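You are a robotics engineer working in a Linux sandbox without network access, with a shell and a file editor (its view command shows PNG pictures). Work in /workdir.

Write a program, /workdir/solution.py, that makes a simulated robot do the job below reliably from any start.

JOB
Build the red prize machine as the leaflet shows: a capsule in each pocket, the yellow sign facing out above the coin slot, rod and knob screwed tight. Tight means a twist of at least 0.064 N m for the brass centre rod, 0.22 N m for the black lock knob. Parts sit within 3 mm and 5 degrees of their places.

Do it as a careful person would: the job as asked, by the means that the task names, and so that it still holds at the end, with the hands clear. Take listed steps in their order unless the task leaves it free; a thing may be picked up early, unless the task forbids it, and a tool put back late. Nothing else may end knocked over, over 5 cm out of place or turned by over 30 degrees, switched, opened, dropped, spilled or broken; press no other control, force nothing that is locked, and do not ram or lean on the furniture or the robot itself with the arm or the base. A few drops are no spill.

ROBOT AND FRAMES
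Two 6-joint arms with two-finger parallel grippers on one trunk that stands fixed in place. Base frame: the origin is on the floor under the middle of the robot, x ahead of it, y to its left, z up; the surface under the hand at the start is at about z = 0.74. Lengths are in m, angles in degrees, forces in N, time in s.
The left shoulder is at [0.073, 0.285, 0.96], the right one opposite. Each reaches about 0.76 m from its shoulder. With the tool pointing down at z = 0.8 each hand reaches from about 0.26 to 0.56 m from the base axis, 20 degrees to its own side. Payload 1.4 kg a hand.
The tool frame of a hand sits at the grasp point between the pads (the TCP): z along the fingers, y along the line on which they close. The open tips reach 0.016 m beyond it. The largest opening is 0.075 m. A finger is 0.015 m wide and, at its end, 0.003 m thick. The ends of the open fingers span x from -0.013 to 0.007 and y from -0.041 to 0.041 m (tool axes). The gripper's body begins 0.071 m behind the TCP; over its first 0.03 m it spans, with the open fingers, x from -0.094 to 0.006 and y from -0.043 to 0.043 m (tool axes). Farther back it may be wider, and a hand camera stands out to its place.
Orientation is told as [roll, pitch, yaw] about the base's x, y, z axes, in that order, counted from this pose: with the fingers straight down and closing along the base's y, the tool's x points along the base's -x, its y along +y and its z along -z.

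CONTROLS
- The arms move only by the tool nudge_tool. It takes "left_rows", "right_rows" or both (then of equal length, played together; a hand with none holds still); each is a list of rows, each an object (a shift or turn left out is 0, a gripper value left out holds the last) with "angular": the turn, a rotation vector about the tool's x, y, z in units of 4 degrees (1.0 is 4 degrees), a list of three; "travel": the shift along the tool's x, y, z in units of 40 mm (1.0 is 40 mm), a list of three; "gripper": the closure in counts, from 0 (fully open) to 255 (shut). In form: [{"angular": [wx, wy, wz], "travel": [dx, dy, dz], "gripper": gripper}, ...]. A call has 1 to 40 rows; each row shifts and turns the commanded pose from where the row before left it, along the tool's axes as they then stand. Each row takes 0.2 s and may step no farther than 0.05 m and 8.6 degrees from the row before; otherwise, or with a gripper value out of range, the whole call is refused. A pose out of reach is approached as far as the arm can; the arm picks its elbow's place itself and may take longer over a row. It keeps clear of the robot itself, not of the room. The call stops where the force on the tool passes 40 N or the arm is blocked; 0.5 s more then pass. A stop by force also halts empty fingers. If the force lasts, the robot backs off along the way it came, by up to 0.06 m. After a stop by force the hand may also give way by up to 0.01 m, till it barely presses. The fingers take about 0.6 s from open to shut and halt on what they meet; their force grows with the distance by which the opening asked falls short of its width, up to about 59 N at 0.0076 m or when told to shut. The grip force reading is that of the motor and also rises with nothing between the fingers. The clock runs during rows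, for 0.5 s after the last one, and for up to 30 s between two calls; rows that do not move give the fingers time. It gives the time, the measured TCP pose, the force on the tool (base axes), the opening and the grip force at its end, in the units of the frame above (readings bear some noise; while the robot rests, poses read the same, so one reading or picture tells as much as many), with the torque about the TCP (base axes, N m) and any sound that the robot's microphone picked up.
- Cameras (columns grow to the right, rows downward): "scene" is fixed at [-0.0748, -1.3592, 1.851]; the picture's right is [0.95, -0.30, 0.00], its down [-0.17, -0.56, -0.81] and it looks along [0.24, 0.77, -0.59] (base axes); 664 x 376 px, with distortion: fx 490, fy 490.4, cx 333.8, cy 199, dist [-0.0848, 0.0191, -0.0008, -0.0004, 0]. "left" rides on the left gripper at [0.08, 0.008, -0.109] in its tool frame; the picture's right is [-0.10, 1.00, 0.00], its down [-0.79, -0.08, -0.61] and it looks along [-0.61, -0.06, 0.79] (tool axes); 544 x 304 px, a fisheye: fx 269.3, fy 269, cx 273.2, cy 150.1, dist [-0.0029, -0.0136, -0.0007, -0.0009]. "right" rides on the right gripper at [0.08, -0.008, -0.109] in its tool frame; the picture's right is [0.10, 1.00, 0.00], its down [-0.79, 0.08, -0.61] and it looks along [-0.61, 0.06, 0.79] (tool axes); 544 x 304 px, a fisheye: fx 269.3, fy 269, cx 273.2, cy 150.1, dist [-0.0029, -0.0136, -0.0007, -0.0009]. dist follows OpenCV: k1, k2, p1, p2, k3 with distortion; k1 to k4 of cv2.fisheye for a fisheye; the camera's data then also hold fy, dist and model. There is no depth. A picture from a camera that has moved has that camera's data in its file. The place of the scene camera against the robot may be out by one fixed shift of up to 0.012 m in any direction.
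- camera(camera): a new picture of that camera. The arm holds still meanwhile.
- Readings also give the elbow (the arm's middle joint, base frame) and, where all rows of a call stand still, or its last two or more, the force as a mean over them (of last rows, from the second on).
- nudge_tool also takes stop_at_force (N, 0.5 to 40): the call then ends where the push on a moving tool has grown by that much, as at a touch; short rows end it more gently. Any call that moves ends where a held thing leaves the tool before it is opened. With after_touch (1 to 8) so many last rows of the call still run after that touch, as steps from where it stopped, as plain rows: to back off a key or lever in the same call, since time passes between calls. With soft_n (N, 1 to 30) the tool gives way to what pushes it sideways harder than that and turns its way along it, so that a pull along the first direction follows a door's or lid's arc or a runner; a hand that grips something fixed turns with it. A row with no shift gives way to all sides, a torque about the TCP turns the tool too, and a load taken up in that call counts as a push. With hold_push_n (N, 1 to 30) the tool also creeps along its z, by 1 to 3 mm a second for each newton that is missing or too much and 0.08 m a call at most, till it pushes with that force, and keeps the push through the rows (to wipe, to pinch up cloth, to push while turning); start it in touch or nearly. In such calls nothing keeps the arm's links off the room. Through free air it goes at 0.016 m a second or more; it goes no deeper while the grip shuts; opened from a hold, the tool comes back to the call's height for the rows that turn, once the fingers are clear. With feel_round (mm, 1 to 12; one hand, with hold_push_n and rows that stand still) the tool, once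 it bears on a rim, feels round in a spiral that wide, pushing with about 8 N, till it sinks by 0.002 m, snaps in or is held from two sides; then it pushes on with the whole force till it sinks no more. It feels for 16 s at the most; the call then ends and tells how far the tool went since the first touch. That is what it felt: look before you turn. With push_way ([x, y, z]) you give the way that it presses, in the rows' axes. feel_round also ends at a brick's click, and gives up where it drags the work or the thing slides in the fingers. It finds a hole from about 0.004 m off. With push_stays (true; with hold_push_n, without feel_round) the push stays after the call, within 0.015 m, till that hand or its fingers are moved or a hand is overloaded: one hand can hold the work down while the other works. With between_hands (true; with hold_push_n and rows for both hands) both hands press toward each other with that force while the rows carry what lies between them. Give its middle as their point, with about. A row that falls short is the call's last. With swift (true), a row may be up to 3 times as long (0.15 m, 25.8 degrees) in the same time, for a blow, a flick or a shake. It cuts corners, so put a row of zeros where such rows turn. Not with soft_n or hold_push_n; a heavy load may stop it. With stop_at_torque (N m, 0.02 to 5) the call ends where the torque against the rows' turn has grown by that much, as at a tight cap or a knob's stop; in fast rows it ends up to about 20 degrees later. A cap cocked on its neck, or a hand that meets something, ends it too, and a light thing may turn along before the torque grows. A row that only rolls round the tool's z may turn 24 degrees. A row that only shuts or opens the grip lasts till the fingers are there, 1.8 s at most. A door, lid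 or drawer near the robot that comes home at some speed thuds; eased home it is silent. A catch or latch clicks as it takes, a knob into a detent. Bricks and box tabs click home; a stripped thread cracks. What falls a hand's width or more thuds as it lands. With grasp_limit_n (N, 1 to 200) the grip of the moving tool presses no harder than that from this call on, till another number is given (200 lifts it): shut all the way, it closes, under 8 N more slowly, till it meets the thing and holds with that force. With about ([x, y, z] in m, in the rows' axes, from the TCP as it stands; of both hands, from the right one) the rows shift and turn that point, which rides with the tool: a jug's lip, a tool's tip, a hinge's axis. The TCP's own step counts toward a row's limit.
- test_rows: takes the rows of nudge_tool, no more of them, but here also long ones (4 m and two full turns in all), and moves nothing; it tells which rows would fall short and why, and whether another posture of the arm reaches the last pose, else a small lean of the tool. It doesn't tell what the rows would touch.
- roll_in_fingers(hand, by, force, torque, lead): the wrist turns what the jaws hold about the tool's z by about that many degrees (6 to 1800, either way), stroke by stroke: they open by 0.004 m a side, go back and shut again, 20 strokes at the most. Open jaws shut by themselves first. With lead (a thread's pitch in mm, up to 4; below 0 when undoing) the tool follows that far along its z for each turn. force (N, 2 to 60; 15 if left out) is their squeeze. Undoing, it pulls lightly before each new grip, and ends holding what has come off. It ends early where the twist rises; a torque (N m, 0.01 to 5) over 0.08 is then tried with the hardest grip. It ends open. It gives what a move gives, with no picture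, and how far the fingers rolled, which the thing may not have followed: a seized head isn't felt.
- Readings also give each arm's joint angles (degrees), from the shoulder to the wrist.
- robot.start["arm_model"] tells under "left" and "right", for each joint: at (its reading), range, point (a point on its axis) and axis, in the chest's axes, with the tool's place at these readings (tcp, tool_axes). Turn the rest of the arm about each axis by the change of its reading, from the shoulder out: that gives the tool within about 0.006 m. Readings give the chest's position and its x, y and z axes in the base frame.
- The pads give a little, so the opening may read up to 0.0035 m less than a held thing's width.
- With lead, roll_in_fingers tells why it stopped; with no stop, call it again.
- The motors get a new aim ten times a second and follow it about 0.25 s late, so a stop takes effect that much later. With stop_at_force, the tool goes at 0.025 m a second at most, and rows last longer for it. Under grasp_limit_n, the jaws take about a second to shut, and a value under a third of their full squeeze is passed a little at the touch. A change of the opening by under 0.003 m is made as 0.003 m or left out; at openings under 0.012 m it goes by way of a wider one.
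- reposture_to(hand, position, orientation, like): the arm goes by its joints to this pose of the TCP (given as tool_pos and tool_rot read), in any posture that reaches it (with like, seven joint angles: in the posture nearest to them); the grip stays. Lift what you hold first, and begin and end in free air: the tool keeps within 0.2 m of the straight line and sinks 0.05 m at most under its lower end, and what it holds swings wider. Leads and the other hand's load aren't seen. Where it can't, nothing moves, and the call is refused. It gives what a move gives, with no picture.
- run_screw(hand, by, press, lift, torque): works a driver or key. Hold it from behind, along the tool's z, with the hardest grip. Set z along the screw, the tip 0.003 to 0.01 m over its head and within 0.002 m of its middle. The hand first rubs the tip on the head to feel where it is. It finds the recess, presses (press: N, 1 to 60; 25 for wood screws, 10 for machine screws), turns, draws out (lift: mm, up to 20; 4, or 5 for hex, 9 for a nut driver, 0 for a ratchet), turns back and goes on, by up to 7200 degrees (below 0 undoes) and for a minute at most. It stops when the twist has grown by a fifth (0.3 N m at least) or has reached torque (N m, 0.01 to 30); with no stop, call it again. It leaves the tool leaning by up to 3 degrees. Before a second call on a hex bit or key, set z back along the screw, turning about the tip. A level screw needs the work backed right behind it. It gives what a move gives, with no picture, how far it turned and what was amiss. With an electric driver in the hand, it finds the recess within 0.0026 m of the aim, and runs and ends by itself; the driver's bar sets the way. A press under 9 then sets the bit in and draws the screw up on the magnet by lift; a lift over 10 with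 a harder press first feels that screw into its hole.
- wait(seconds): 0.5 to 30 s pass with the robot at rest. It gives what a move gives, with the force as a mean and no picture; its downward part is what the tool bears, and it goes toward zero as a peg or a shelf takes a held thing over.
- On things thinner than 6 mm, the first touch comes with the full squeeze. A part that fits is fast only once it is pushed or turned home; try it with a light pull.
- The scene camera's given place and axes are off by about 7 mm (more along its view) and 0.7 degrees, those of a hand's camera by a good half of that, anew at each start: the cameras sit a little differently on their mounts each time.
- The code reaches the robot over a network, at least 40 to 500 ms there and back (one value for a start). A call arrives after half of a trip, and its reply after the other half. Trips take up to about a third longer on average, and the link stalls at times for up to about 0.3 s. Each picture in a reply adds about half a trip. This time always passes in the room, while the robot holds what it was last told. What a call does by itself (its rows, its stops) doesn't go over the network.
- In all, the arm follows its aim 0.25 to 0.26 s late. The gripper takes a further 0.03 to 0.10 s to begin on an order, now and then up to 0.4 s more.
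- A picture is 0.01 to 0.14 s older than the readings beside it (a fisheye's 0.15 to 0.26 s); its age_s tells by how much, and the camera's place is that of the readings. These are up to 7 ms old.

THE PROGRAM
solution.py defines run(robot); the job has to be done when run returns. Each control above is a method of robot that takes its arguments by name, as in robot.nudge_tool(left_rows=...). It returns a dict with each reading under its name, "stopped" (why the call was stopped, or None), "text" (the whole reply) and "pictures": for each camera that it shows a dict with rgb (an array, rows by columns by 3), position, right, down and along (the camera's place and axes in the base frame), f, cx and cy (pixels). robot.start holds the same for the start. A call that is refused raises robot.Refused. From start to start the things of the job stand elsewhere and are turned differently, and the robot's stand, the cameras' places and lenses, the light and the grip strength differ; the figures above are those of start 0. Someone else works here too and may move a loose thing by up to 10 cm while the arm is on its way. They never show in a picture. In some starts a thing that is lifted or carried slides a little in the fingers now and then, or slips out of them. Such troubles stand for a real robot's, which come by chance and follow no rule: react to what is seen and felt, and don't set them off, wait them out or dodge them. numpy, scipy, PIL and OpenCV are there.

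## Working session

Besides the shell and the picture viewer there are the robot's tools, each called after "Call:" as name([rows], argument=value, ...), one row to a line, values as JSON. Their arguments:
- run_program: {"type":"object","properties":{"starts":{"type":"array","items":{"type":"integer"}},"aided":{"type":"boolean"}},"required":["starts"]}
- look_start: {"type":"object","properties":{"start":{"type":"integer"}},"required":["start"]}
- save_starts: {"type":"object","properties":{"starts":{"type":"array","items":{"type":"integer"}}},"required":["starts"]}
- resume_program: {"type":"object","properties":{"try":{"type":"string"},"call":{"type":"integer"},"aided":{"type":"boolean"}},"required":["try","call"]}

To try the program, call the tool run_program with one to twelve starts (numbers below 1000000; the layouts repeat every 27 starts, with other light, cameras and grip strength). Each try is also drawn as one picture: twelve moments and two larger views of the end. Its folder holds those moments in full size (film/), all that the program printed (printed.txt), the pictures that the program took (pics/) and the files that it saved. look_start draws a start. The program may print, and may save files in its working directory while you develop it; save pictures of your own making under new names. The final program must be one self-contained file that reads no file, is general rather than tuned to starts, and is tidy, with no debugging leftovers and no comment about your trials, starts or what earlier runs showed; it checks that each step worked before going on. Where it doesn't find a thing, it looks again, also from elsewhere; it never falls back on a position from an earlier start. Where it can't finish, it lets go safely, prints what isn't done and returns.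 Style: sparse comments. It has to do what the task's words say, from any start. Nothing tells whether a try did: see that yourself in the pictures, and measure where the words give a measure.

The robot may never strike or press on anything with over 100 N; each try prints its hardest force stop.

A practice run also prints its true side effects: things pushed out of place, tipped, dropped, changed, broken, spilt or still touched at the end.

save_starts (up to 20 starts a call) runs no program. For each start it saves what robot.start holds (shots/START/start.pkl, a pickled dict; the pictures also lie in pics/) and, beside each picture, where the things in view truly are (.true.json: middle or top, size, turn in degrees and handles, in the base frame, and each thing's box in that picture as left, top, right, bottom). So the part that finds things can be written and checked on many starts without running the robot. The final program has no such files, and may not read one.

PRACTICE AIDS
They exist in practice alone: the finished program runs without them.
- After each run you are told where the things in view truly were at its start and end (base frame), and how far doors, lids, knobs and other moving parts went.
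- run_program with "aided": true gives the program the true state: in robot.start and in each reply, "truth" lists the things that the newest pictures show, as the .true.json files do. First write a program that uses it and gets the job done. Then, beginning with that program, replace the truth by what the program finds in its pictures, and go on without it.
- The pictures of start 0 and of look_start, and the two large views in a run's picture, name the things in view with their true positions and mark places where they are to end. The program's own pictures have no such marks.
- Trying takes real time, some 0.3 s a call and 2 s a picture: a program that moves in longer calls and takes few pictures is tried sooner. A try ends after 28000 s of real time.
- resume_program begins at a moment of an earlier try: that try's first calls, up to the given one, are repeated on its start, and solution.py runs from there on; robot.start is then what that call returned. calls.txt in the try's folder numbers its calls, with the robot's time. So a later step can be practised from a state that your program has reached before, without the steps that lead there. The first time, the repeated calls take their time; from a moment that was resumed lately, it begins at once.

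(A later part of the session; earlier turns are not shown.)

```bash
cd /workdir; cat src/e_room.py src/f_rig.py
```

```text
# ---------------------------------------------------------------- free space

LEAFLET_END = -0.25


class Room:
    """What stands on the table, and ways for the arms between it."""

    def __init__(self, arms):
        self.arms = arms
        self.bodies = []
        self.floor, self.wall, self.bounds = TABLE + 0.145, 0.66, None
        self.rng = np.random.default_rng(1)

    def stake_out(self):
        """The things all stand on the table and before the leaflet, so the space between them is safe."""
        points, large = (np.vstack([body.skin for body in self.bodies if body.shape is not but]) for but in (None, KNOB))
        self.floor, self.wall = TABLE, large[large[:, 1] > LEAFLET_END, 0].max() + 0.03
        self.bounds = points[:, :2].min(0) - 0.03, points[:, :2].max(0) + 0.03

    def elbowroom(self, outlines, points, bounded=True):
        """How far points on the table are from these outlines and from the bounds."""
        step, (low, high) = 0.0025, self.bounds
        xs, ys = np.meshgrid(*(np.arange(a, b, step) for a, b in zip(low, high)))
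        free = (np.pad(((xs < self.wall - 0.01) | (ys < LEAFLET_END))[1:-1, 1:-1], 1) | (not bounded)).astype(np.uint8)
        for outline in outlines:
            cv2.fillConvexPoly(free, cv2.convexHull(((outline[:, :2] - low) / step).round().astype(np.int32)), 0)
        cells = ((points[..., :2] - low) / step).round().astype(int).clip(0, np.array(free.shape[::-1]) - 1)
        return cv2.distanceTransform(free, cv2.DIST_L2, 5)[cells[..., 1], cells[..., 0]] * step

    def other(self, arm):
        return next(a for a in self.arms if a is not arm)

    def standing(self, but=()):
        held = [arm.held for arm in self.arms]
        return [b for b in self.bodies if b not in held and b not in but]

    def gaps(self, balls, bodies, far=0.06):
        """For each row of balls, the least distance to the bodies."""
        flat = balls.reshape(-1, 4)
        gaps = np.full(len(flat), far)
        for body in bodies:
            offset = flat[:, :3] - body.middle
            near = np.flatnonzero(np.einsum("ij,ij->i", offset, offset) < (body.shape.size + gaps + flat[:, 3]) ** 2)
            if len(near):
                gaps[near] = np.minimum(gaps[near], body.distance(flat[near, :3]) - flat[near, 3])
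        return gaps.reshape(balls.shape[:-1]).min(-1)

    def clearance(self, arm, q, opening=None, but=(), loaded=True, alone=False, yielding=()):
        """The room left round the arm, with what it holds, at each row of joint readings."""
        q = np.atleast_2d(q)
        opening = arm.opening if opening is None else opening
        hand = [finger_points(opening), HAND_BALLS]
        if loaded and arm.held:
            skin = apply(arm.grasp, arm.held.shape.skin)
            hand.append(np.c_[skin, np.zeros(len(skin))])
        balls = np.concatenate([carried(arm.tool(q), np.vstack(hand)), link_balls(arm, q)[:, 3:]], 1)
        room = np.minimum(self.gaps(balls, self.standing([*but, *yielding]) + [STAND]), self.gaps(balls, yielding) + 0.005)
        room = np.minimum(room, (balls[..., 2] - balls[..., 3]).min(1) - self.floor)
        wall = self.wall + 0.3 * (balls[..., 2] - TABLE) + 2 * np.maximum(LEAFLET_END - balls[..., 1], 0)
        room = np.minimum(room, (wall - balls[..., 0] - balls[..., 3]).min(1))
        shoulder, elbow = np.moveaxis(arm.chain(q)[1][:, :2, None], 1, 0)
        offsets, bone = balls[:, :-8, :3] - shoulder, unit(elbow - shoulder)
        offsets = offsets - bone * (offsets * bone).sum(-1, keepdims=True).clip(-0.03, UPPER_ARM)
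        room = np.minimum(room, (np.linalg.norm(offsets, axis=-1) - balls[:, :-8, 3]).min(1) - 0.05)
        other = self.other(arm)
        if not alone:
            mine, theirs = rough_balls(arm, q, opening), rough_balls(other, other.joints, other.opening)
            if loaded and arm.held:
                mine = np.concatenate([mine, carried(arm.tool(q), hand[2][::4])], 1)
            squares = (mine[..., :3] ** 2).sum(-1)[..., None] + (theirs[:, :3] ** 2).sum(1) - 2 * mine[..., :3] @ theirs[:, :3].T
            apart = np.sqrt(np.maximum(squares, 0)) - mine[..., 3:] - theirs[:, 3]
            room = np.minimum(room, apart.min((1, 2)) - 0.02)
            if other.held:
                room = np.minimum(room, self.gaps(balls, [other.held]))
        return room

    @staticmethod
    def effort(a, b):
        return np.linalg.norm((b - a) * [0.45, 0.4, 0.35, 0.22, 0.2, 0.1], axis=-1)

    def passable(self, arm, a, b, wanted):
        """Whether the straight way in joint space is free; wanted(q) is the room asked for."""
        way = np.linspace(a, b, 2 + int(self.effort(a, b) / 0.012))[1:-1]
        for some in (way[2::5], np.delete(way, np.s_[2::5], 0)):
            if len(some) and (self.clearance(arm, some) < wanted(some)).any():
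                return False
        return True

    def route(self, arm, goal, room):
        """Joint readings to pass through on a way to goal that leaves this much room, or None."""
        ends = np.array([arm.joints, goal])
        tight = np.minimum(self.clearance(arm, ends), room) - 0.002

        def wanted(q):
            return np.minimum((tight + 0.25 * self.effort(q[:, None], ends)).min(1), room)

        if self.passable(arm, *ends, wanted):
            return ends
        tools = arm.tool(ends)
        nodes = [arm.solve(shift(z=z) @ T @ shift(z=-back)) for T in tools for z in (0, 0.03, 0.07, 0.12) for back in (0, 0.04)]
        blend = self.rng.uniform(-0.1, 1.1, (120, 1))
        nodes += list(ends[0] + (ends[1] - ends[0]) * blend + [0, -0.15, -0.15, 0, 0, 0]
                      + self.rng.normal(0, 1, (120, 6)) * [0.25, 0.25, 0.25, 0.3, 0.2, 0.3])
        nodes = np.array(nodes)
        nodes = nodes[arm.margin(nodes) > 3]
        nodes = np.vstack([ends, nodes[self.clearance(arm, nodes) > wanted(nodes)][:70]])
        cost = self.effort(nodes[:, None], nodes[None]) + 0.03
        checked = {(0, 1): False}
        cost[0, 1] = cost[1, 0] = np.inf
        while len(checked) < 250:
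            before = dijkstra(cost, indices=0, return_predecessors=True)[1]
            if before[1] < 0:
                return None
            chain = [1]
            while chain[-1]:
                chain.append(before[chain[-1]])
            for a, b in zip(chain, chain[1:]):
                key = (min(a, b), max(a, b))
                if key not in checked:
                    checked[key] = self.passable(arm, nodes[a], nodes[b], wanted)
                if not checked[key]:
                    cost[a, b] = cost[b, a] = np.inf
                    break
            else:
                return nodes[chain[::-1]]
        return None

    def outlooks(self, arm, target, distance, elevation, stray, count):
        """Joint readings from which the camera has target near the spot above the fingers, and the camera's poses."""
        draw = self.rng.uniform
        rays = about(2, draw(-math.pi, math.pi, count)) @ about(1, math.pi / 2 + draw(*elevation, count) * DEG)
        off = about(1, draw(-stray, stray, count) * DEG) @ about(0, -draw(13 - stray / 3, 18, count) * DEG)
        cameras = np.tile(np.eye(4), (count, 1, 1))
        cameras[:, :3, :3] = rays @ about(2, draw(-math.pi, math.pi, count)) @ off
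        cameras[:, :3, 3] = target - rays[..., 2] * draw(*distance, (count, 1))
        q = arm.solve(cameras @ inverse(arm.lens()))
        good = arm.margin(q) > 6
        return q[good], cameras[good]

    def exposed(self, arm, eye, points, but=()):
        """The share of points that neither the things nor the other arm hide from eye."""
        other = self.other(arm)
        balls = rough_balls(other, other.joints, other.opening)
        rays, offsets = points - eye, balls[:, :3] - eye
        along = unit(rays) @ offsets.T
        hidden = (((offsets ** 2).sum(1) - along ** 2 < balls[:, 3] ** 2) & (along > 0)
                  & (along < np.linalg.norm(rays, axis=1)[:, None])).any(1)
        for body in self.standing(but):
            if np.linalg.norm(body.middle - points.mean(0)) < 0.3:
                hidden |= body.hides(eye, points, -0.0005)
        return 1 - hidden.mean()


# ---------------------------------------------------------------- the robot

def crowding(cameras, views, reach):
    """For each camera pose, about how many of the views were taken within reach of it."""
    return sum(np.exp(-((cameras[:, :3, 3] - view.eye) ** 2).sum(1) / reach ** 2) for view in views)


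class Rig:
    """Moves the arms, takes pictures, and learns the arms' errors from every sight of the base."""

    def __init__(self, robot):
        self.robot = robot
        self.left, self.right = self.arms = [Arm(name) for name in HANDS]
        self.room = Room(self.arms)
        self.base = Body(BASE)
        self.belief = np.r_[np.zeros(3), CAL_MEAN, CAL_MEAN]
        self.doubt = np.diag(np.r_[1, 1, 1, CAL_SIGMA, CAL_SIGMA] ** 2)
        self.calibrated = False
        self.read(robot.start)
        for arm in self.arms:
            arm.aim = arm.command = arm.joints
            arm.window = View(robot.start["pictures"][arm.name])
            arm.window.blot([apply(arm.forward(arm.joints), piece) for opening in (0.02, 0.045, 0.075)
                             for piece in finger_pieces(opening)], [], 5)
            arm.note_mount(inverse(arm.forward(arm.joints)) @ arm.window.pose)

    def read(self, reply):
        for arm in self.arms:
            rot = Rotation.from_euler("xyz", reply[arm.name + "_tool_rot"], degrees=True).as_matrix()
            arm.joints = arm.backward(frame(rot, reply[arm.name + "_tool_pos"]) @ DOWN)
            arm.opening = reply[arm.name + "_gripper_width"]
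            if arm.held:
                arm.held.pose = arm.tool() @ arm.grasp

    def play(self, arm, path, opening=None, **options):
        """Aims at each row of joint readings in turn. False if something stopped the arm."""
        if np.isnan(path).any():
            raise Trouble(f"the {arm.name} arm does not reach")
        commands = np.array([arm.command] + [q + arm.burden(q) for q in path])
        poses, rows = arm.forward(commands), []
        for a, b in zip(poses, poses[1:]):
            step = inverse(a) @ b
            travel, turn = step[:3, 3] / 0.04, rotvec(step[:3, :3]) / (4 * DEG)
            parts = 1 + int(max(np.linalg.norm(travel) / 1.2, np.linalg.norm(turn) / 2.1))
            rows += [{"travel": (rotation(-turn * 4 * DEG * i / parts) @ travel / parts).tolist(),
                      "angular": (turn / parts).tolist()} for i in range(parts)]
        if opening is not None:
            rows[0]["gripper"] = int(np.clip(round(255 * (1 - opening / 0.075)), 0, 255))
        for first in range(0, len(rows), 40):
            reply = self.robot.nudge_tool(**{arm.name + "_rows": rows[first:first + 40]}, **options)
            self.read(reply)
            if reply["stopped"] or "out of reach" in reply["text"] or "leant on" in reply["text"]:
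                arm.aim = arm.command = arm.joints
                arm.adrift = True
                return False
        arm.aim, arm.command = np.array(path[-1]), commands[-1]
        return True

    def follow(self, arm, corners, pace=0.04, rest=1, **options):
        """Goes through joint readings on straight legs, easing in and out."""
        path = []
        for a, b in zip(corners, corners[1:]):
            for count in itertools.count(1):
                t = np.linspace(0, 1, count + 1)[:, None]
                leg = a + (b - a) * (0.5 * t + 0.5 * t * t * (3 - 2 * t))
                T = arm.forward(leg)
                turn = np.einsum("nij,nij->n", T[1:, :3, :3], T[:-1, :3, :3]).min()
                if np.linalg.norm(np.diff(T[:, :3, 3], axis=0), axis=1).max() < pace and turn > 1 + 2 * math.cos(pace * 3.4):
                    break
            path += list(leg[1:])
        return self.play(arm, path + [path[-1]] * rest, **options)

    def travel(self, arm, goal, opening=None, room=0.02):
        """Takes a free way to the joint readings goal. False if there is none."""
        corners = self.room.route(arm, goal, room + 0.007 * bool(arm.held))
        if corners is None:
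            return False
        corners = np.vstack([arm.aim, corners[1:]])
        if self.follow(arm, corners, 0.03 if arm.held else 0.04, opening=opening):
            return True
        legs = self.room.effort(corners[:-1], arm.joints) + self.room.effort(corners[1:], arm.joints)
        leg = np.argmin(legs - self.room.effort(corners[:-1], corners[1:]))
        self.follow(arm, np.vstack([arm.aim, corners[leg::-1]]), 0.02)
        return False

    def slide(self, arm, start, end, step=0.01, shake=0.0, **options):
        """Moves the tool straight from one pose to another; shaking frees the joints from sticking."""
        twist = twist_between(start, end)
        count = 1 + int(max(np.linalg.norm(twist[:3]), 0.15 * np.linalg.norm(twist[3:])) / step)
        path = arm.solve(np.array([nudged(start, twist * (i + 1) / count) for i in range(count)]))
        if arm.margin(path).min() < 0:
            raise Trouble(f"the {arm.name} arm does not reach")
        wobble = shake * (-1.0) ** (np.arange(count) // 2)
        return self.play(arm, np.vstack([path + np.outer(wobble, STICKING), path[-1]]), **options)

    def settle(self, arm, pose, point=None, within=0.0007):
        """Brings the tool to pose with fading wobbles, which leave each joint in the middle of its play.
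        Unless something is in its way, where the arm comes to rest also tells where its command truly lies."""
        goal = arm.solve(pose)
        if arm.margin(goal) < 0:
            raise Trouble(f"the {arm.name} arm does not reach")
        wobble = np.linspace(1.8, 0, 18) * (-1) ** np.arange(18)
        miss, total = np.inf, np.zeros(6)
        for _ in range(4):
            through = self.play(arm, goal + np.outer(np.r_[0, wobble], STICKING))
            before, miss = miss, np.linalg.norm(twist_between(arm.tool(), pose, point) * [1, 1, 0.5, 0.05, 0.05, 0.06])
            blocked = miss > max(0.003, 0.75 * before) and total.any()
            if not through:
                total[:] = 0
            elif arm.adrift or miss > within:
                drift = -total if blocked else (arm.joints - goal) * (1 if arm.adrift else 0.8)
                arm.aim, arm.command, arm.adrift, total = arm.aim + drift, arm.command + drift, False, total + drift
            if miss < within or blocked:
                return

    def fingers(self, arm, opening, force=None):
        self.play(arm, [arm.aim] * 2, opening, **({} if force is None else {"grasp_limit_n": force}))

    def view(self, arm):
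        view = View(self.robot.camera(camera=arm.name)["pictures"][arm.name])
        if len(arm.mounts) < 12:
            arm.note_mount(inverse(arm.forward(arm.joints)) @ view.pose)
        view.arm, view.joints = arm, arm.backward(view.pose @ inverse(arm.mount))
        view.pose = arm.tool(view.joints) @ arm.lens()
        other = self.room.other(arm)
        view.blot([apply(arm.tool(view.joints), p) for p in finger_pieces(arm.opening)], [], 3 if self.calibrated else 9)
        balls = np.vstack([carried(other.tool(), HAND_BALLS), link_balls(other, other.joints)])
        view.blot([apply(other.tool(), p) for p in finger_pieces(other.opening)], balls, 2 if self.calibrated else 20)
        return view

    def sighting(self, trace):
        """The base's pose before a camera, with the weight that it deserves."""
        view = trace.view
        motion = trace.motion(self.base.middle)
        cov = np.linalg.inv((motion.T * trace.sure) @ motion / Fit.NOISE ** 2 + np.diag([100.0] * 3 + [1.0] * 3))
        play = view.arm.play(view.joints, self.base.middle)
        return view.arm, view.joints, inverse(view.pose) @ self.base.pose, np.linalg.cholesky(np.linalg.inv(cov + play @ play.T)).T

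    def learn(self, sightings, keep=True):
        """Updates the base's place and both arms' errors. Returns each sighting's squared misfit, in sigmas."""
        def misfit(x, arm, joints, seen, weight):
            base, cal = yawed(x[2], (x[0], x[1], TABLE)), x[spans[arm]]
            return weight @ twist_between(base, arm.tool(joints, cal) @ arm.lens(cal) @ seen, apply(base, BASE.middle))

        spans = {self.left: np.arange(3, 23), self.right: np.arange(23, 43)}
        self.belief[:3] = *self.base.pos[:2], heading(self.base.pose)
        x = np.r_[self.belief[:3], self.left.cal, self.right.cal]
        for _ in range(2 if self.calibrated else 4):
            information = np.linalg.inv(self.doubt)
            slope = information @ (x - self.belief)
            for sighting in sightings:
                error = misfit(x, *sighting)
                rates = np.zeros((6, len(x)))
                for i in np.r_[0:3, spans[sighting[0]]]:
                    rates[:, i] = (misfit(x + 1e-6 * (np.arange(len(x)) == i), *sighting) - error) / 1e-6
                trust = 1 / (1 + error @ error / (12 if self.calibrated else 100))
                information += trust * rates.T @ rates
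                slope += trust * rates.T @ error
            x = x - np.linalg.solve(information, slope)
        for arm, span in spans.items():
            arm.cal = x[span]
        self.base.pose = yawed(x[2], (x[0], x[1], TABLE))
        if keep:
            self.belief, self.doubt = x, np.linalg.inv(information)
        return [(misfit(x, *sighting) ** 2).sum() for sighting in sightings]

    def loosen_base(self, by=0.003):
        self.doubt[:3, :3] += np.diag([by, by, by / 0.1]) ** 2

    def park(self, arm):
        for room, y in itertools.product((0.02, 0.01), (0.45, 0.36)):
            goal = arm.backward(shift(0.27, y * arm.side, 1.03) @ pitched(-15 * DEG) @ DOWN)
            if self.room.effort(arm.joints, goal) < 0.03 or self.travel(arm, goal, room=room):
                return

    def look(self, arm, points, distance, elevation, liking=None, but=(), share=0.9, also=(), count=2500):
        """Takes a picture from where the camera sees points, and all it can of the sets in also. None if it cannot."""
        sets = [points, *also]
        target = np.mean([some.mean(0) for some in sets], axis=0)
        q, cameras = self.room.outlooks(arm, target, distance, elevation, 30 if also else 0, count)
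        merit = -self.room.effort(q, arm.joints) + (liking(q, cameras) if liking else 0)
        for some in sets if also else ():
            local = (some[::1 + len(some) // 40] - cameras[:, None, :3, 3]) @ cameras[:, :3, :3]
            merit += 2.5 * arm.window.shows(arm.window.pixels(local)).mean(1)
        tries = 0
        for some in np.array_split(np.argsort(-merit), 1 + len(q) // 20):
            for i in some[self.room.clearance(arm, q[some]) > 0.018] if len(some) else ():
                if tries < 5 and self.room.exposed(arm, cameras[i, :3, 3], points, but) >= share:
                    tries += 1
                    if self.travel(arm, q[i]):
                        return self.view(arm)
        return None

    def deck(self):
        return apply(self.base.pose, rectangle(0.072, 0.072, DECK + 0.001, 0.03)[:, :3])

    def frame_base(self, view, rough):
        """Moves the view till the base's edges match. Returns their trace, or None."""
        if rough:
            spots = table_grid(0.008).reshape(-1, 3)
            near = red_boxes(view, 0.07, DECK, spots[np.linalg.norm(spots - self.base.pos, axis=1) < 0.09])
            if near:
                turn = wrap(heading(near[0]) - heading(self.base.pose), math.pi / 2)
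                view.pose = self.base.pose @ inverse(yawed(heading(self.base.pose) + turn, near[0][:3, 3])) @ view.pose
            orbit = np.vstack([skew(self.base.middle - view.eye), np.eye(3)]) * 2 * DEG
            Fit([view], [self.base], {view: np.hstack([spread(6, 6, 6, 0.3, 0.3, 0.3), orbit])}, self.room.bodies)
        fit = Fit([view], [self.base], {view: spread(4, 4, 4, 1, 1, 1)}, self.room.bodies)
        share, count = fit.support(self.base)
        return fit.traces[0] if share > 0.7 and count > 80 else None

    def find_base(self):
        spots, self.room.bodies = table_grid(0.01).reshape(-1, 3), []
        for (x, y), arm in itertools.product(((0.45, 0), (0.62, 0), (0.33, 0), (0.5, -0.2), (0.5, 0.2)), self.arms[::-1]):
            self.park(self.room.other(arm))
            view = self.look(arm, np.array([[x, y, TABLE + DECK]]), (0.32, 0.45), (45, 85))
            for pose in red_boxes(view, 0.07, DECK, spots)[:3] if view else ():
                self.base.pose, view.pose = pose, arm.tool(view.joints) @ arm.lens()
                trace = self.frame_base(view, True)
                if trace:
                    self.room.bodies.append(self.base)
                    self.learn([self.sighting(trace)], keep=False)
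                    return
        raise Trouble("the base is not to be seen")

    def sight_base(self, arm, count, sightings):
        """Adds sightings of the base from that many more postures of the arm. False if it is missed again and again."""
        def unlike(q, cameras):
            if known < 2 and not self.calibrated or not used:
                return -3 * np.linalg.norm(cameras[:, :3, 3] - self.base.middle, axis=1) + misses * self.room.rng.uniform(0, 0.2, len(q))
            return np.linalg.norm((q[:, None] - used) * [1, 1, 1, 1, 1.3, 0.5], axis=-1).min(1)

        self.park(self.room.other(arm))
        used = [view.joints for view in sightings if view.arm is arm]
        for known in range(len(used), len(used) + count):
            for misses in range(4):
                view = self.look(arm, self.deck(), (0.2, 0.42), (35, 85), unlike, share=0.5)
                used += [view.joints] if view else []
                trace = view and self.frame_base(view, known < 4 and not self.calibrated)
                if trace:
                    sightings[view] = self.sighting(trace)
                    self.learn(sightings.values(), keep=False)
                    break
                self.note('missed base')
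            else:
                return False
        return True

    def glance(self, x, y):
        """A picture, from high up, of the table round this place."""
        for arm in sorted((arm for arm in self.arms if not arm.held), key=lambda arm: -y * arm.side):
            self.park(self.room.other(arm))
            view = self.look(arm, np.array([[x, y, TABLE]]), (0.3, 0.46), (48, 88), share=0,
                             liking=lambda q, cameras: np.abs(cameras[:, 1, 0]) + self.room.rng.uniform(0, 0.4, len(q)))
            if view:
                return [view]
        return []

    def track(self, views):
        """Follows the base in these pictures. False if they show that it is not where it was."""
        free = {view: view.arm.play(view.joints, view.eye) for view in views}
        before = self.base.pose
        fit = Fit(views, [self.base], {**free, self.base: spread(2, 2, 0, 0, 0, 1)}, self.room.bodies)
        good = [t for t in fit.traces if fit.support(self.base, t.view)[0] > 0.6 and t.sure.sum() > 50]
        if good:
            sightings = [self.sighting(trace) for trace in good]
            if np.abs(twist_between(before, self.base.pose) * [1, 1, 0, 0, 0, 0.1]).max() > 0.0015:
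                self.loosen_base()
            else:
                self.base.pose = before
            self.learn(sightings)
        else:
            fit.undo()
        for view in views:
            view.pose = view.arm.tool(view.joints) @ view.arm.lens()
        return bool(good) or fit.samples < 120 or fit.support(self.base)[0] > 0.5
```

```bash
cd /workdir; grep -n "" runs/041_start223/log.txt | tail -70 | cut -c1-230; sed -n '735,960p' runs/041_start223/calls.txt | cut -c1-100 | awk 'NR%1==0' | head -5
```

```text
273:#778 spot knob 0.31/28
274:#778 spot knob 0.38/35
275:#778 spot knob 0.33/24 0.42/30 0.45/27
276:#778 spot knob 0.32/18
277:#792 spot knob 0.43/40
278:#792 spot knob 0.33/27
279:#792 spot knob 0.27/24
280:#792 spot knob 0.28/18 0.31/15 0.19/9
281:#792 spot knob 0.26/27
282:#792 spot knob 0.40/28 0.27/18 0.29/17
283:#792 spot knob 0.35/22
284:#792 trouble the knob is not to be seen
285:#798 stray 0 []
286:#804 stray 0 []
287:#808 stray 1 []
288:#810 confirm knob 0.04/4
289:#814 spot knob 0.35/37 0.35/35
290:#814 spot knob 0.31/16
291:#814 spot knob 0.30/29 0.35/34
292:#818 spot knob 0.32/22
293:#818 spot knob 0.39/42 0.35/35 0.33/30
294:#818 spot knob 0.23/13
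295:#832 spot knob 0.44/46
296:#832 spot knob 0.38/40
297:#832 spot knob 0.39/20 0.47/15
298:#832 spot knob 0.50/52
299:#832 spot knob 0.33/31 0.42/29 0.26/23 0.31/27
300:#832 spot knob 0.26/28
301:#832 trouble the knob is not to be seen
302:#838 stray 0 []
303:#844 stray 2 []
304:#850 stray 4 []
305:#852 confirm knob 0.06/6
306:#856 spot knob 0.43/24
307:#860 spot knob 0.36/32
308:#874 spot knob 0.38/36
309:#874 spot knob 0.19/15
310:#874 spot knob 0.36/37
311:#874 spot knob 0.48/51
312:#874 spot knob 0.56/42
313:#874 spot knob 0.33/35
314:#874 spot knob 0.37/39
315:#876 confirm knob 0.17/17
316:  #877 nudge_tool the right wrist leant on something, up to 14 N
317:#885 spot knob 0.42/44 0.23/24
318:#885 spot knob 0.34/36 0.21/22
319:#885 spot knob 0.30/22 0.27/20
320:#885 spot knob 0.26/27 0.36/38
321:#885 spot knob 0.23/23 0.22/21
322:#885 spot knob 0.33/34 0.35/35
323:#885 spot knob 0.26/27 0.24/17
324:#902 trouble the knob is not to be seen
325:#909 stray 4 []
326:#915 stray 1 []
327:#921 stray 1 []
328:#924 confirm knob 0.27/28
329:#929 spot knob 0.38/40 0.27/29
330:#933 spot knob 0.34/31 0.45/47 0.46/48 0.26/28
331:#933 spot knob 0.41/38 0.33/34 0.33/35 0.26/27
332:#948 spot knob 0.33/30
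333:#948 spot knob 0.29/31 0.45/47 0.46/48 0.26/27
334:#948 spot knob 0.32/33 0.36/37 0.37/38 0.18/18
335:#948 spot knob 0.38/39 0.36/38 0.25/26 0.24/25
336:#948 spot knob 0.38/38 0.28/29 0.35/37
337:#948 spot knob 0.38/40
338:#948 spot knob 0.25/26 0.30/32 0.31/31 0.31/30
339:#948 trouble the knob is not to be seen
340:#948 FAIL knob: the knob is not to be seen
341:[ck knob call 954 t=2247 cpu=163]
342:[ck clear_away call 958 t=2251 cpu=163]
735 1816.3 s nudge_tool
736 1820.7 s nudge_tool
737 1820.8 s camera
738 1822.4 s nudge_tool
739 1826.8 s nudge_tool
```

```bash
cd /workdir; cat src/g_find.py; cat dev/devlib.py | head -120
```

```text
# ---------------------------------------------------------------- finding things

LOOKOUTS = [(0.4, 0.05), (0.4, 0.33), (0.62, 0.3), (0.62, -0.05), (0.62, -0.3), (0.4, -0.33)]


def own_axes(body, twists):
    """Twists given in a body's axes about its origin, as twists in base axes about its middle."""
    shifts, turns = body.pose[:3, :3] @ twists[:3], body.pose[:3, :3] @ twists[3:]
    return np.vstack([shifts - skew(body.middle - body.pos) @ turns, turns])


class Finder(Rig):
    """Finds the kit on the table, and finds a thing again when it has been moved."""

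    def refine(self, views, free, fixed=()):
        """Fits the free bodies, and the cameras within their play."""
        cameras = {view: view.arm.play(view.joints, view.eye) for view in views}
        return Fit(views, list(free) + list(fixed), {**cameras, **free}, self.room.bodies)

    def riders(self, holder):
        return [body for body in self.room.bodies if body.holder is holder]

    def clearest(self, views, body, count=4):
        """The views that show the body best."""
        top = apply(body.pose, body.shape.skin[body.shape.skin[:, 2] > 0.3 * body.shape.height])
        others = [other for other in self.room.bodies if other is not body and other.holder is not body]
        merit = np.array([view.sees(top, others).mean() ** 2 * (view.eye - body.middle)[2]
                          / np.linalg.norm(view.eye - body.middle) ** 3 for view in views])
        return [views[i] for i in np.argsort(-merit)[:count] if merit[i] > 0.15 * merit.max()]

    def place(self, views, thing, doubt):
        """Fits a thing that stands on the table. Panes lean in their slots, so they are fitted one by one."""
        panes, fits = self.riders(thing) if thing.shape is PANE_RACK else [], []
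        for share in (0.4, 0.7, 1.0):
            fits.append(self.refine(views, {thing: share * doubt * spread(6, 6, 0, 0, 0, 5)}, [] if panes else self.riders(thing)))
            fits[-1].undo()
        fit = max(fits, key=lambda fit: fit.score(thing))
        fit.adopt()
        for pane in panes if fit.shows(thing, count=50) else ():
            before, pane.seat = pane.seat, pane.slot
            if not self.refine(views, {pane: own_axes(pane, spread(0.7, 0.7, 0, 4, 0, 0.3))}).shows(pane):
                pane.seat = before
            fit.adopt()
        return fit

    def spot(self, thing, views):
        """Searches the views for a thing that stands on the table. False if it is not seen."""
        before, others = thing.pose, [b for b in self.room.standing() if b is not thing and b.holder is None]
        poses, found = [pose for score, pose in PATTERNS[thing.shape].search(views) if score > 0.25], []
        if self.room.bounds and thing.shape in SLOTS:
            poses = [before] + [pose @ yawed(math.pi * (pose[:3, 0] @ before[:3, 0] < 0)) for pose in poses]
        for thing.pose in poses:
            if all(other.distance(thing.middle) > 0.012 for other in others):
                some = self.clearest(views, thing)
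                self.place(some, thing, 1.0)
                fit = self.place(some, thing, 0.4)
                self.note('spot', fit, thing)
                if fit.shows(thing, 0.62, 30):
                    return True
                if fit.shows(thing, 0.43 if thing.shape is TRAY else 0.55, 30):
                    found.append((fit.support(thing)[0], thing.pose))
        thing.pose = max(found, key=lambda entry: entry[0])[1] if found else before
        return bool(found)

    def search(self, things, views, places):
        """Finds the things in these views, and in more of them taken round the given places."""
        floor, self.room.floor = self.room.floor, TABLE + 0.145
        try:
            for scatter in (0.0, 0.05, 0.1):
                for place in places:
                    views = views + self.glance(*self.room.rng.normal(place, scatter))
                things = [thing for thing in things if not (views and self.spot(thing, views))]
                if not things:
                    return views
                places = LOOKOUTS if scatter else places
        finally:
            self.room.floor = floor
        raise Trouble(f"the {things[0].name} is not to be seen")

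    @staticmethod
    def attitudes(shape, pose):
        """The ways in which a part may lie where its pattern shows."""
        if shape in STICKS:
            return [pose, pose @ frame(about(0, math.pi), UP * shape.height)]
        ways = [(0, 0), (180, 0)] + [(90, angle) for angle in ANY_WAY]
        return [yawed(angle, (*apply(pose, shape.middle)[:2], TABLE + 0.001)) @ shape.resting(tilt) for tilt, angle in ways]

    def make_out(self, part, views, reach):
        """Fits a stray part where its pattern shows within reach of it, and keeps the best fit. False if none is good."""
        def vacant(pose):
            return all(other.distance(apply(pose, shape.middle)) > 0.002 for other in self.room.standing([part]))

        shape, found, stick = part.shape, [], part.shape in STICKS
        loose = spread(4, 4, 4, 3, 3, 3.5) if stick else spread(4, 4, 1.5, 0, 0, 11)
        hits = sorted((hit for pattern in STRAYS[shape] for hit in pattern.search(views, 12)), key=lambda hit: -hit[0])
        poses = [pose for score, pose in hits
                 if score > 0.25 and np.linalg.norm((apply(pose, shape.middle) - part.middle)[:2]) < reach and vacant(pose)]
        for part.pose in itertools.chain(*(self.attitudes(shape, pose) for pose in poses[:10 if stick else 4])):
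            some = self.clearest(views, part)
            fits = [self.refine(some, {part: doubt * loose}) for doubt in (1, 0.4)]
            if fits[1].shows(part, 0.4 if shape is CAPSULE else 0.55, 30) and vacant(part.pose):
                (share, count), gap = fits[1].support(part), part.skin[:, 2].min() - TABLE
                found.append((share * count / (count + 40), shift(z=-gap * (gap < 0.006 * stick)) @ part.pose))
            fits[0].undo()
        if found:
            part.pose = max(found, key=lambda entry: entry[0])[1]
        self.note('STRAY', (views, poses, found), part)
        return bool(found)

    def pictures(self, part, points, distance):
        """Pictures of the points from up to three sides."""
        def liking(q, cameras):
            return -4 * np.linalg.norm(cameras[:, :3, 3] - points.mean(0), axis=1) - crowding(cameras, views, 0.1)

        arm, views = self.nearer(part), []
        self.park(self.room.other(arm))
        for share in (0.8, 0.6, 0.4):
            view = self.look(arm, points, distance, (48, 88), liking, [part], share, [points], 5000)
            views += [view] if view else []
        return views

    def find_stray(self, part):
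        """Searches for a small part that has left its place and may have fallen over. False if none is seen."""
        before, views = (part.holder, part.seat), []
        for scatter in (0, 0.06, 0.12) if part.shape in STRAYS else ():
            views += self.pictures(part, circle(0.11, TABLE, 0.03, *self.room.rng.normal(part.pos[:2], scatter))[:, :3], (0.32, 0.46))
            part.holder, part.seat = None, part.pose
            close = self.pictures(part, part.skin, (0.16, 0.34)) if views and self.make_out(part, views, 0.2 + 2 * scatter) else []
            if len(close) > 1 and self.make_out(part, close, 0.06):
                return True
            part.holder, part.seat = before
            views += close
        return False

    def nearer(self, part):
        return self.left if part.pos[1] > 0 else self.right

    def calibrate(self, count):
        """Looks at the base from many postures of each arm, and over again if it has not stayed put. Returns the views."""
        for limit in (30, 60, 150, np.inf):
            sightings = {}
            if all(self.sight_base(arm, more, sightings) for arm, more in ((self.right, count), (self.left, count), (self.right, 1))):
                self.note('misfits %s' % np.round(self.learn(sightings.values(), keep=False)).astype(int))
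                if max(self.learn(sightings.values(), keep=False)) < limit:
                    break
            self.learn([], keep=False)
            self.follow_base() if self.calibrated else self.find_base()
        else:
            raise Trouble("the hands get no good look at the base")
        self.learn(sightings.values())
        self.calibrated = True
        for view in sightings:
            view.pose = view.arm.tool(view.joints) @ view.arm.lens()
        return list(sightings)

    def survey(self):
        """Finds the base, calibrates both arms on it, and finds all else."""
        self.find_base()
        views = self.calibrate(8)
        things = [Body(shape, shift(z=-9)) for shape in PATTERNS]
        self.room.bodies += things + [Body(shape, seat, thing) for thing in things for shape, seat in SLOTS.get(thing.shape, ())]
        views = self.search(things, views, LOOKOUTS)
        self.room.stake_out()
        self.find_front(views)

    def every(self, *shapes):
        return [body for body in self.room.bodies if body.shape in shapes]

    def find_front(self, views):
        """Turns the model of the base so that its coin plate is on the one side that is not red."""
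        plate = np.array(list(itertools.product(np.linspace(-0.027, 0.027, 7), [-0.0745], np.linspace(0.01, 0.08, 9))))
        others = [body for body in self.room.bodies if body is not self.base]
        views = [view for view in views if self.frame_base(view, False)]
        for attempt in range(9):
            evidence = np.zeros(4)
            for (i, angle), view in itertools.product(enumerate(QUARTERS), views):
                pose = self.base.pose @ yawed(angle)
                points = apply(pose, plate)
                seen = view.sees(points, others) & (unit(points - view.eye) @ pose[:3, 1] > 0.2)
                evidence[i] += ((1 - 2 * redness(view.colours(view.project(points)[None])[0])) * seen).mean()
            order = np.argsort(-evidence)
            self.note('front %s' % evidence)
            if evidence[order[0]] - evidence[order[1]] > 0.5 and evidence[order[0]] > -0.2:
                self.base.pose = self.base.pose @ yawed(QUARTERS[order[0]])
                return
            side = self.base.pose @ yawed(QUARTERS[order[attempt % 2]])
            for arm in sorted(self.arms, key=lambda arm: arm.side * side[1, 1]):
                self.park(self.room.other(arm))
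                view = self.look(arm, apply(side, plate[::8]), (0.18, 0.4), (20, 70), share=0.6)
                if view:
                    views.append(view)
                    if not self.track([view]):
                        views.clear()
                        self.follow_base()
                    break
        raise Trouble("the base's coin slot is not to be seen")

    def follow_base(self):
        """Finds the base again after it has been moved."""
        before = self.base.pose
        spots = table_grid(0.008).reshape(-1, 3)
        spots = spots[np.linalg.norm(spots - self.base.pos, axis=1) < 0.14]
        for _ in range(4):
            views = self.glance(*before[:2, 3])
            found = [yawed(heading(before) + wrap(heading(pose) - heading(before), math.pi / 2), pose[:3, 3])
                     for view in views for pose in red_boxes(view, 0.07, DECK, spots)]
            for self.base.pose in [before] + found if views else ():
                for doubt in (1.0, 0.3):
                    fit = self.refine(views, {self.base: doubt * spread(7, 7, 0, 0, 0, 5)})
                self.note('base', fit, self.base)
                if fit.support(self.base)[0] > 0.7 and fit.support(self.base)[1] > 80:
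                    return self.loosen_base(0.006)
            self.base.pose = before
        raise Trouble("the base is not to be seen")

    def note(self, *what):
        pass
# ---- dev only
import pickle, time, sys, traceback, copyreg, io
np.set_printoptions(suppress=True, linewidth=200, precision=2)
MMDEG = np.repeat([1e3, 1 / DEG], 3)
class Spy:
    def __init__(s, robot, n=0):
        s.r = robot; s.start = robot.start; s.Refused = robot.Refused; s.n = n; s.truth = {}; s.last = robot.start; s.note(robot.start)
    def note(s, rep):
        t = rep.get('truth')
        if t: s.truth = t['things'] if isinstance(t, dict) else t
    def __getattr__(s, k):
        f = getattr(s.r, k)
        def g(**kw):
            s.n += 1
            rep = f(**kw); s.note(rep)
            if k != 'camera':
                s.last = rep
                ex = [l for l in rep['text'].split('\n') if l and not l.startswith(('left_', 'right_', 'chest', 'time', 'truth', 'left joints', 'right joints'))]
                if ex or rep['stopped']: print(f'  #{s.n}', k, (' | '.join(ex)).replace('; the commanded pose is now the measured one', '')[:200])
            return rep
        return g
SHAPES = {k: v for k, v in globals().items() if isinstance(v, Shape)}
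class P_(pickle.Pickler):
    def persistent_id(s, o):
        if isinstance(o, Spy): return ('spy', 0)
        if isinstance(o, Shape):
            for k, v in SHAPES.items():
                if v is o: return ('shape', k)
        if isinstance(o, type) and globals().get(o.__name__) is o: return ('cls', o.__name__)
    def reducer_override(s, o):
        if type(o) is View: return copyreg._reconstructor, (View, object, None), {**o.__dict__, 'rgb': None, 'image': None, 'hues': None, 'blind': None, 'png': cv2.imencode('.png', o.blind)[1].tobytes()}
        if globals().get(type(o).__name__) is type(o) and not isinstance(o, (Spy, BaseException)) and hasattr(o, '__dict__'): return copyreg._reconstructor, (type(o), object, None), o.__dict__
        return NotImplemented
class U_(pickle.Unpickler):
    spy = None
    def persistent_load(s, p): return s.spy if p[0] == 'spy' else globals()[p[1]]
def vset_(s, d):
    s.__dict__.update(d); s.blind = cv2.imdecode(np.frombuffer(d['png'], np.uint8), 0)
View.__setstate__ = vset_
_view = Rig.view
def view_(self, arm):
    v = _view(self, arm); v.n = self.robot.n
    return v
Rig.view = view_
def dump(o, name):
    with open(name, 'wb') as f: P_(f).dump(o)
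def undump(name, spy=None):
    u = U_(open(name, 'rb')); u.spy = spy
    return u.load()
def checkpoint(o, spy, tag):
    dump((spy.n, o), f'ck_{tag}.pkl'); print(f'[ck {tag} call {spy.n} t={spy.last["time_s"]:.0f} cpu={time.process_time():.0f}]')
def restore(robot, path):
    spy = Spy(robot); spy.n, o = undump(path, spy)
    return spy, o
def things(spy, name): return [t for t in spy.truth if name in t['name']]
def tpose(t): 
    T = yawed(t['yaw'] * DEG, (*t['centre'][:2], t['foot_top_z'][0]))
    return T @ shift(y=0.011) if 'base' in t['name'] else T
def paint(fit, name, sc=2):
    ims = []
    for v in fit.views:
        im = cv2.resize(v.rgb[:, :, ::-1], None, fx=sc, fy=sc, interpolation=cv2.INTER_CUBIC)
        for t in fit.traces:
            if t.view is v:
                for u, s in zip(v.project(apply(t.body.pose, t.local)), t.sure): cv2.circle(im, tuple(int(round(a)) for a in (u + .5) * sc - .5), 1, (0, 255, 0) if s > .4 else (255, 0, 255), -1)
        ims.append(im)
    cv2.imwrite(name, np.hstack(ims), [cv2.IMWRITE_JPEG_QUALITY, 80])
def populate(rig, spy, truth):
    G = rig.base.pose @ inverse(tpose([t for t in truth if 'base' in t['name']][0]))
    names = {'wheel': WHEEL, 'capsule': CAPSULE, 'rod': ROD, 'post': POST, 'sign': SIGN, 'plain': PANE, 'lid': LID}
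    P = {k: [Body(s, G @ tpose(t)) for t in truth if k in t['name']] for k, s in names.items()}
    mid = lambda L: frame(L[0].pose[:3, :3], np.r_[np.mean([b.pos[:2] for b in L], 0), TABLE])
    P['prack'] = [Body(POST_RACK, mid(P['post'] + P['rod']))]; P['grack'] = [Body(PANE_RACK, mid(P['sign'] + P['plain']))]; P['tray'] = [Body(TRAY, mid(P['capsule']))]
    P['knob'] = [Body(KNOB, shift(.531, -.381, .74))]
    for L in P.values(): rig.room.bodies += L
    rig.P = P; rig.room.floor = TABLE
def T0truth(n):
    import json
    return json.load(open(f'/workdir/shots/{n}/pics/000_scene.true.json'))['things']

LOG = []
_play = Rig.play
def play_(self, arm, path, opening=None, **kw):
    ok = _play(self, arm, path, opening, **kw)
    LOG.append((self.robot.n, arm.name, np.array(path[-1]), np.zeros(6), arm.joints.copy(), self.robot.last[arm.name + '_contact_force'], self.robot.last[arm.name + '_moment'], arm.opening))
    return ok
Rig.play = play_
def note_(self, tag, fit=None, part=None, off=None):
    if not hasattr(self, 'robot'): return
    n = self.robot.n; out = [f'#{n}', tag]
    if tag == 'SNAP': return dump((self, fit), f's{n:04d}.pkl')
    if fit is not None:
        paint(fit, f'f{n:04d}_{tag.split()[0]}.jpg')
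        if part is not None: out += [part.name, ' '.join('%.2f/%d' % fit.support(part, v) for v in fit.views)]
    if off is not None: out.append(' '.join('%.1f' % v for v in off * MMDEG))
    if part is not None and self.robot.truth and things(self.robot, 'base'):
        B = tpose(things(self.robot, 'base')[0]); mine = apply(inverse(self.base.pose), part.middle)
        c = [(np.linalg.norm(apply(inverse(B), t['centre']) - mine), t) for t in self.robot.truth]
        d, t = min(c, key=lambda a: a[0])
        if d < 0.02: out += ['err', ' '.join('%.1f' % v for v in (apply(inverse(B), t['centre']) - mine) * 1e3), 'tilt', t['tilt']]
    print(*out)
Finder.note = note_
def guarded(f):
    def run(robot):
        out = sys.stdout; sys.stdout = open('log.txt', 'w', buffering=1)
        try: f(robot)
        except Exception: traceback.print_exc(limit=-4, file=sys.stdout)
        finally:
            pickle.dump(LOG, open('play.pkl', 'wb')); sys.stdout.close(); sys.stdout = out
            print(*[l[:110] for l in open('log.txt').read().split('\n')[-2:-1]], sep='\n')
    return run

STEPS = 'prepare wheel capsules rod posts panes lid knob'.split()
def steps(rig, spy, names):
    for k in names:
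        getattr(rig, k)(); checkpoint(rig, spy, k)
```

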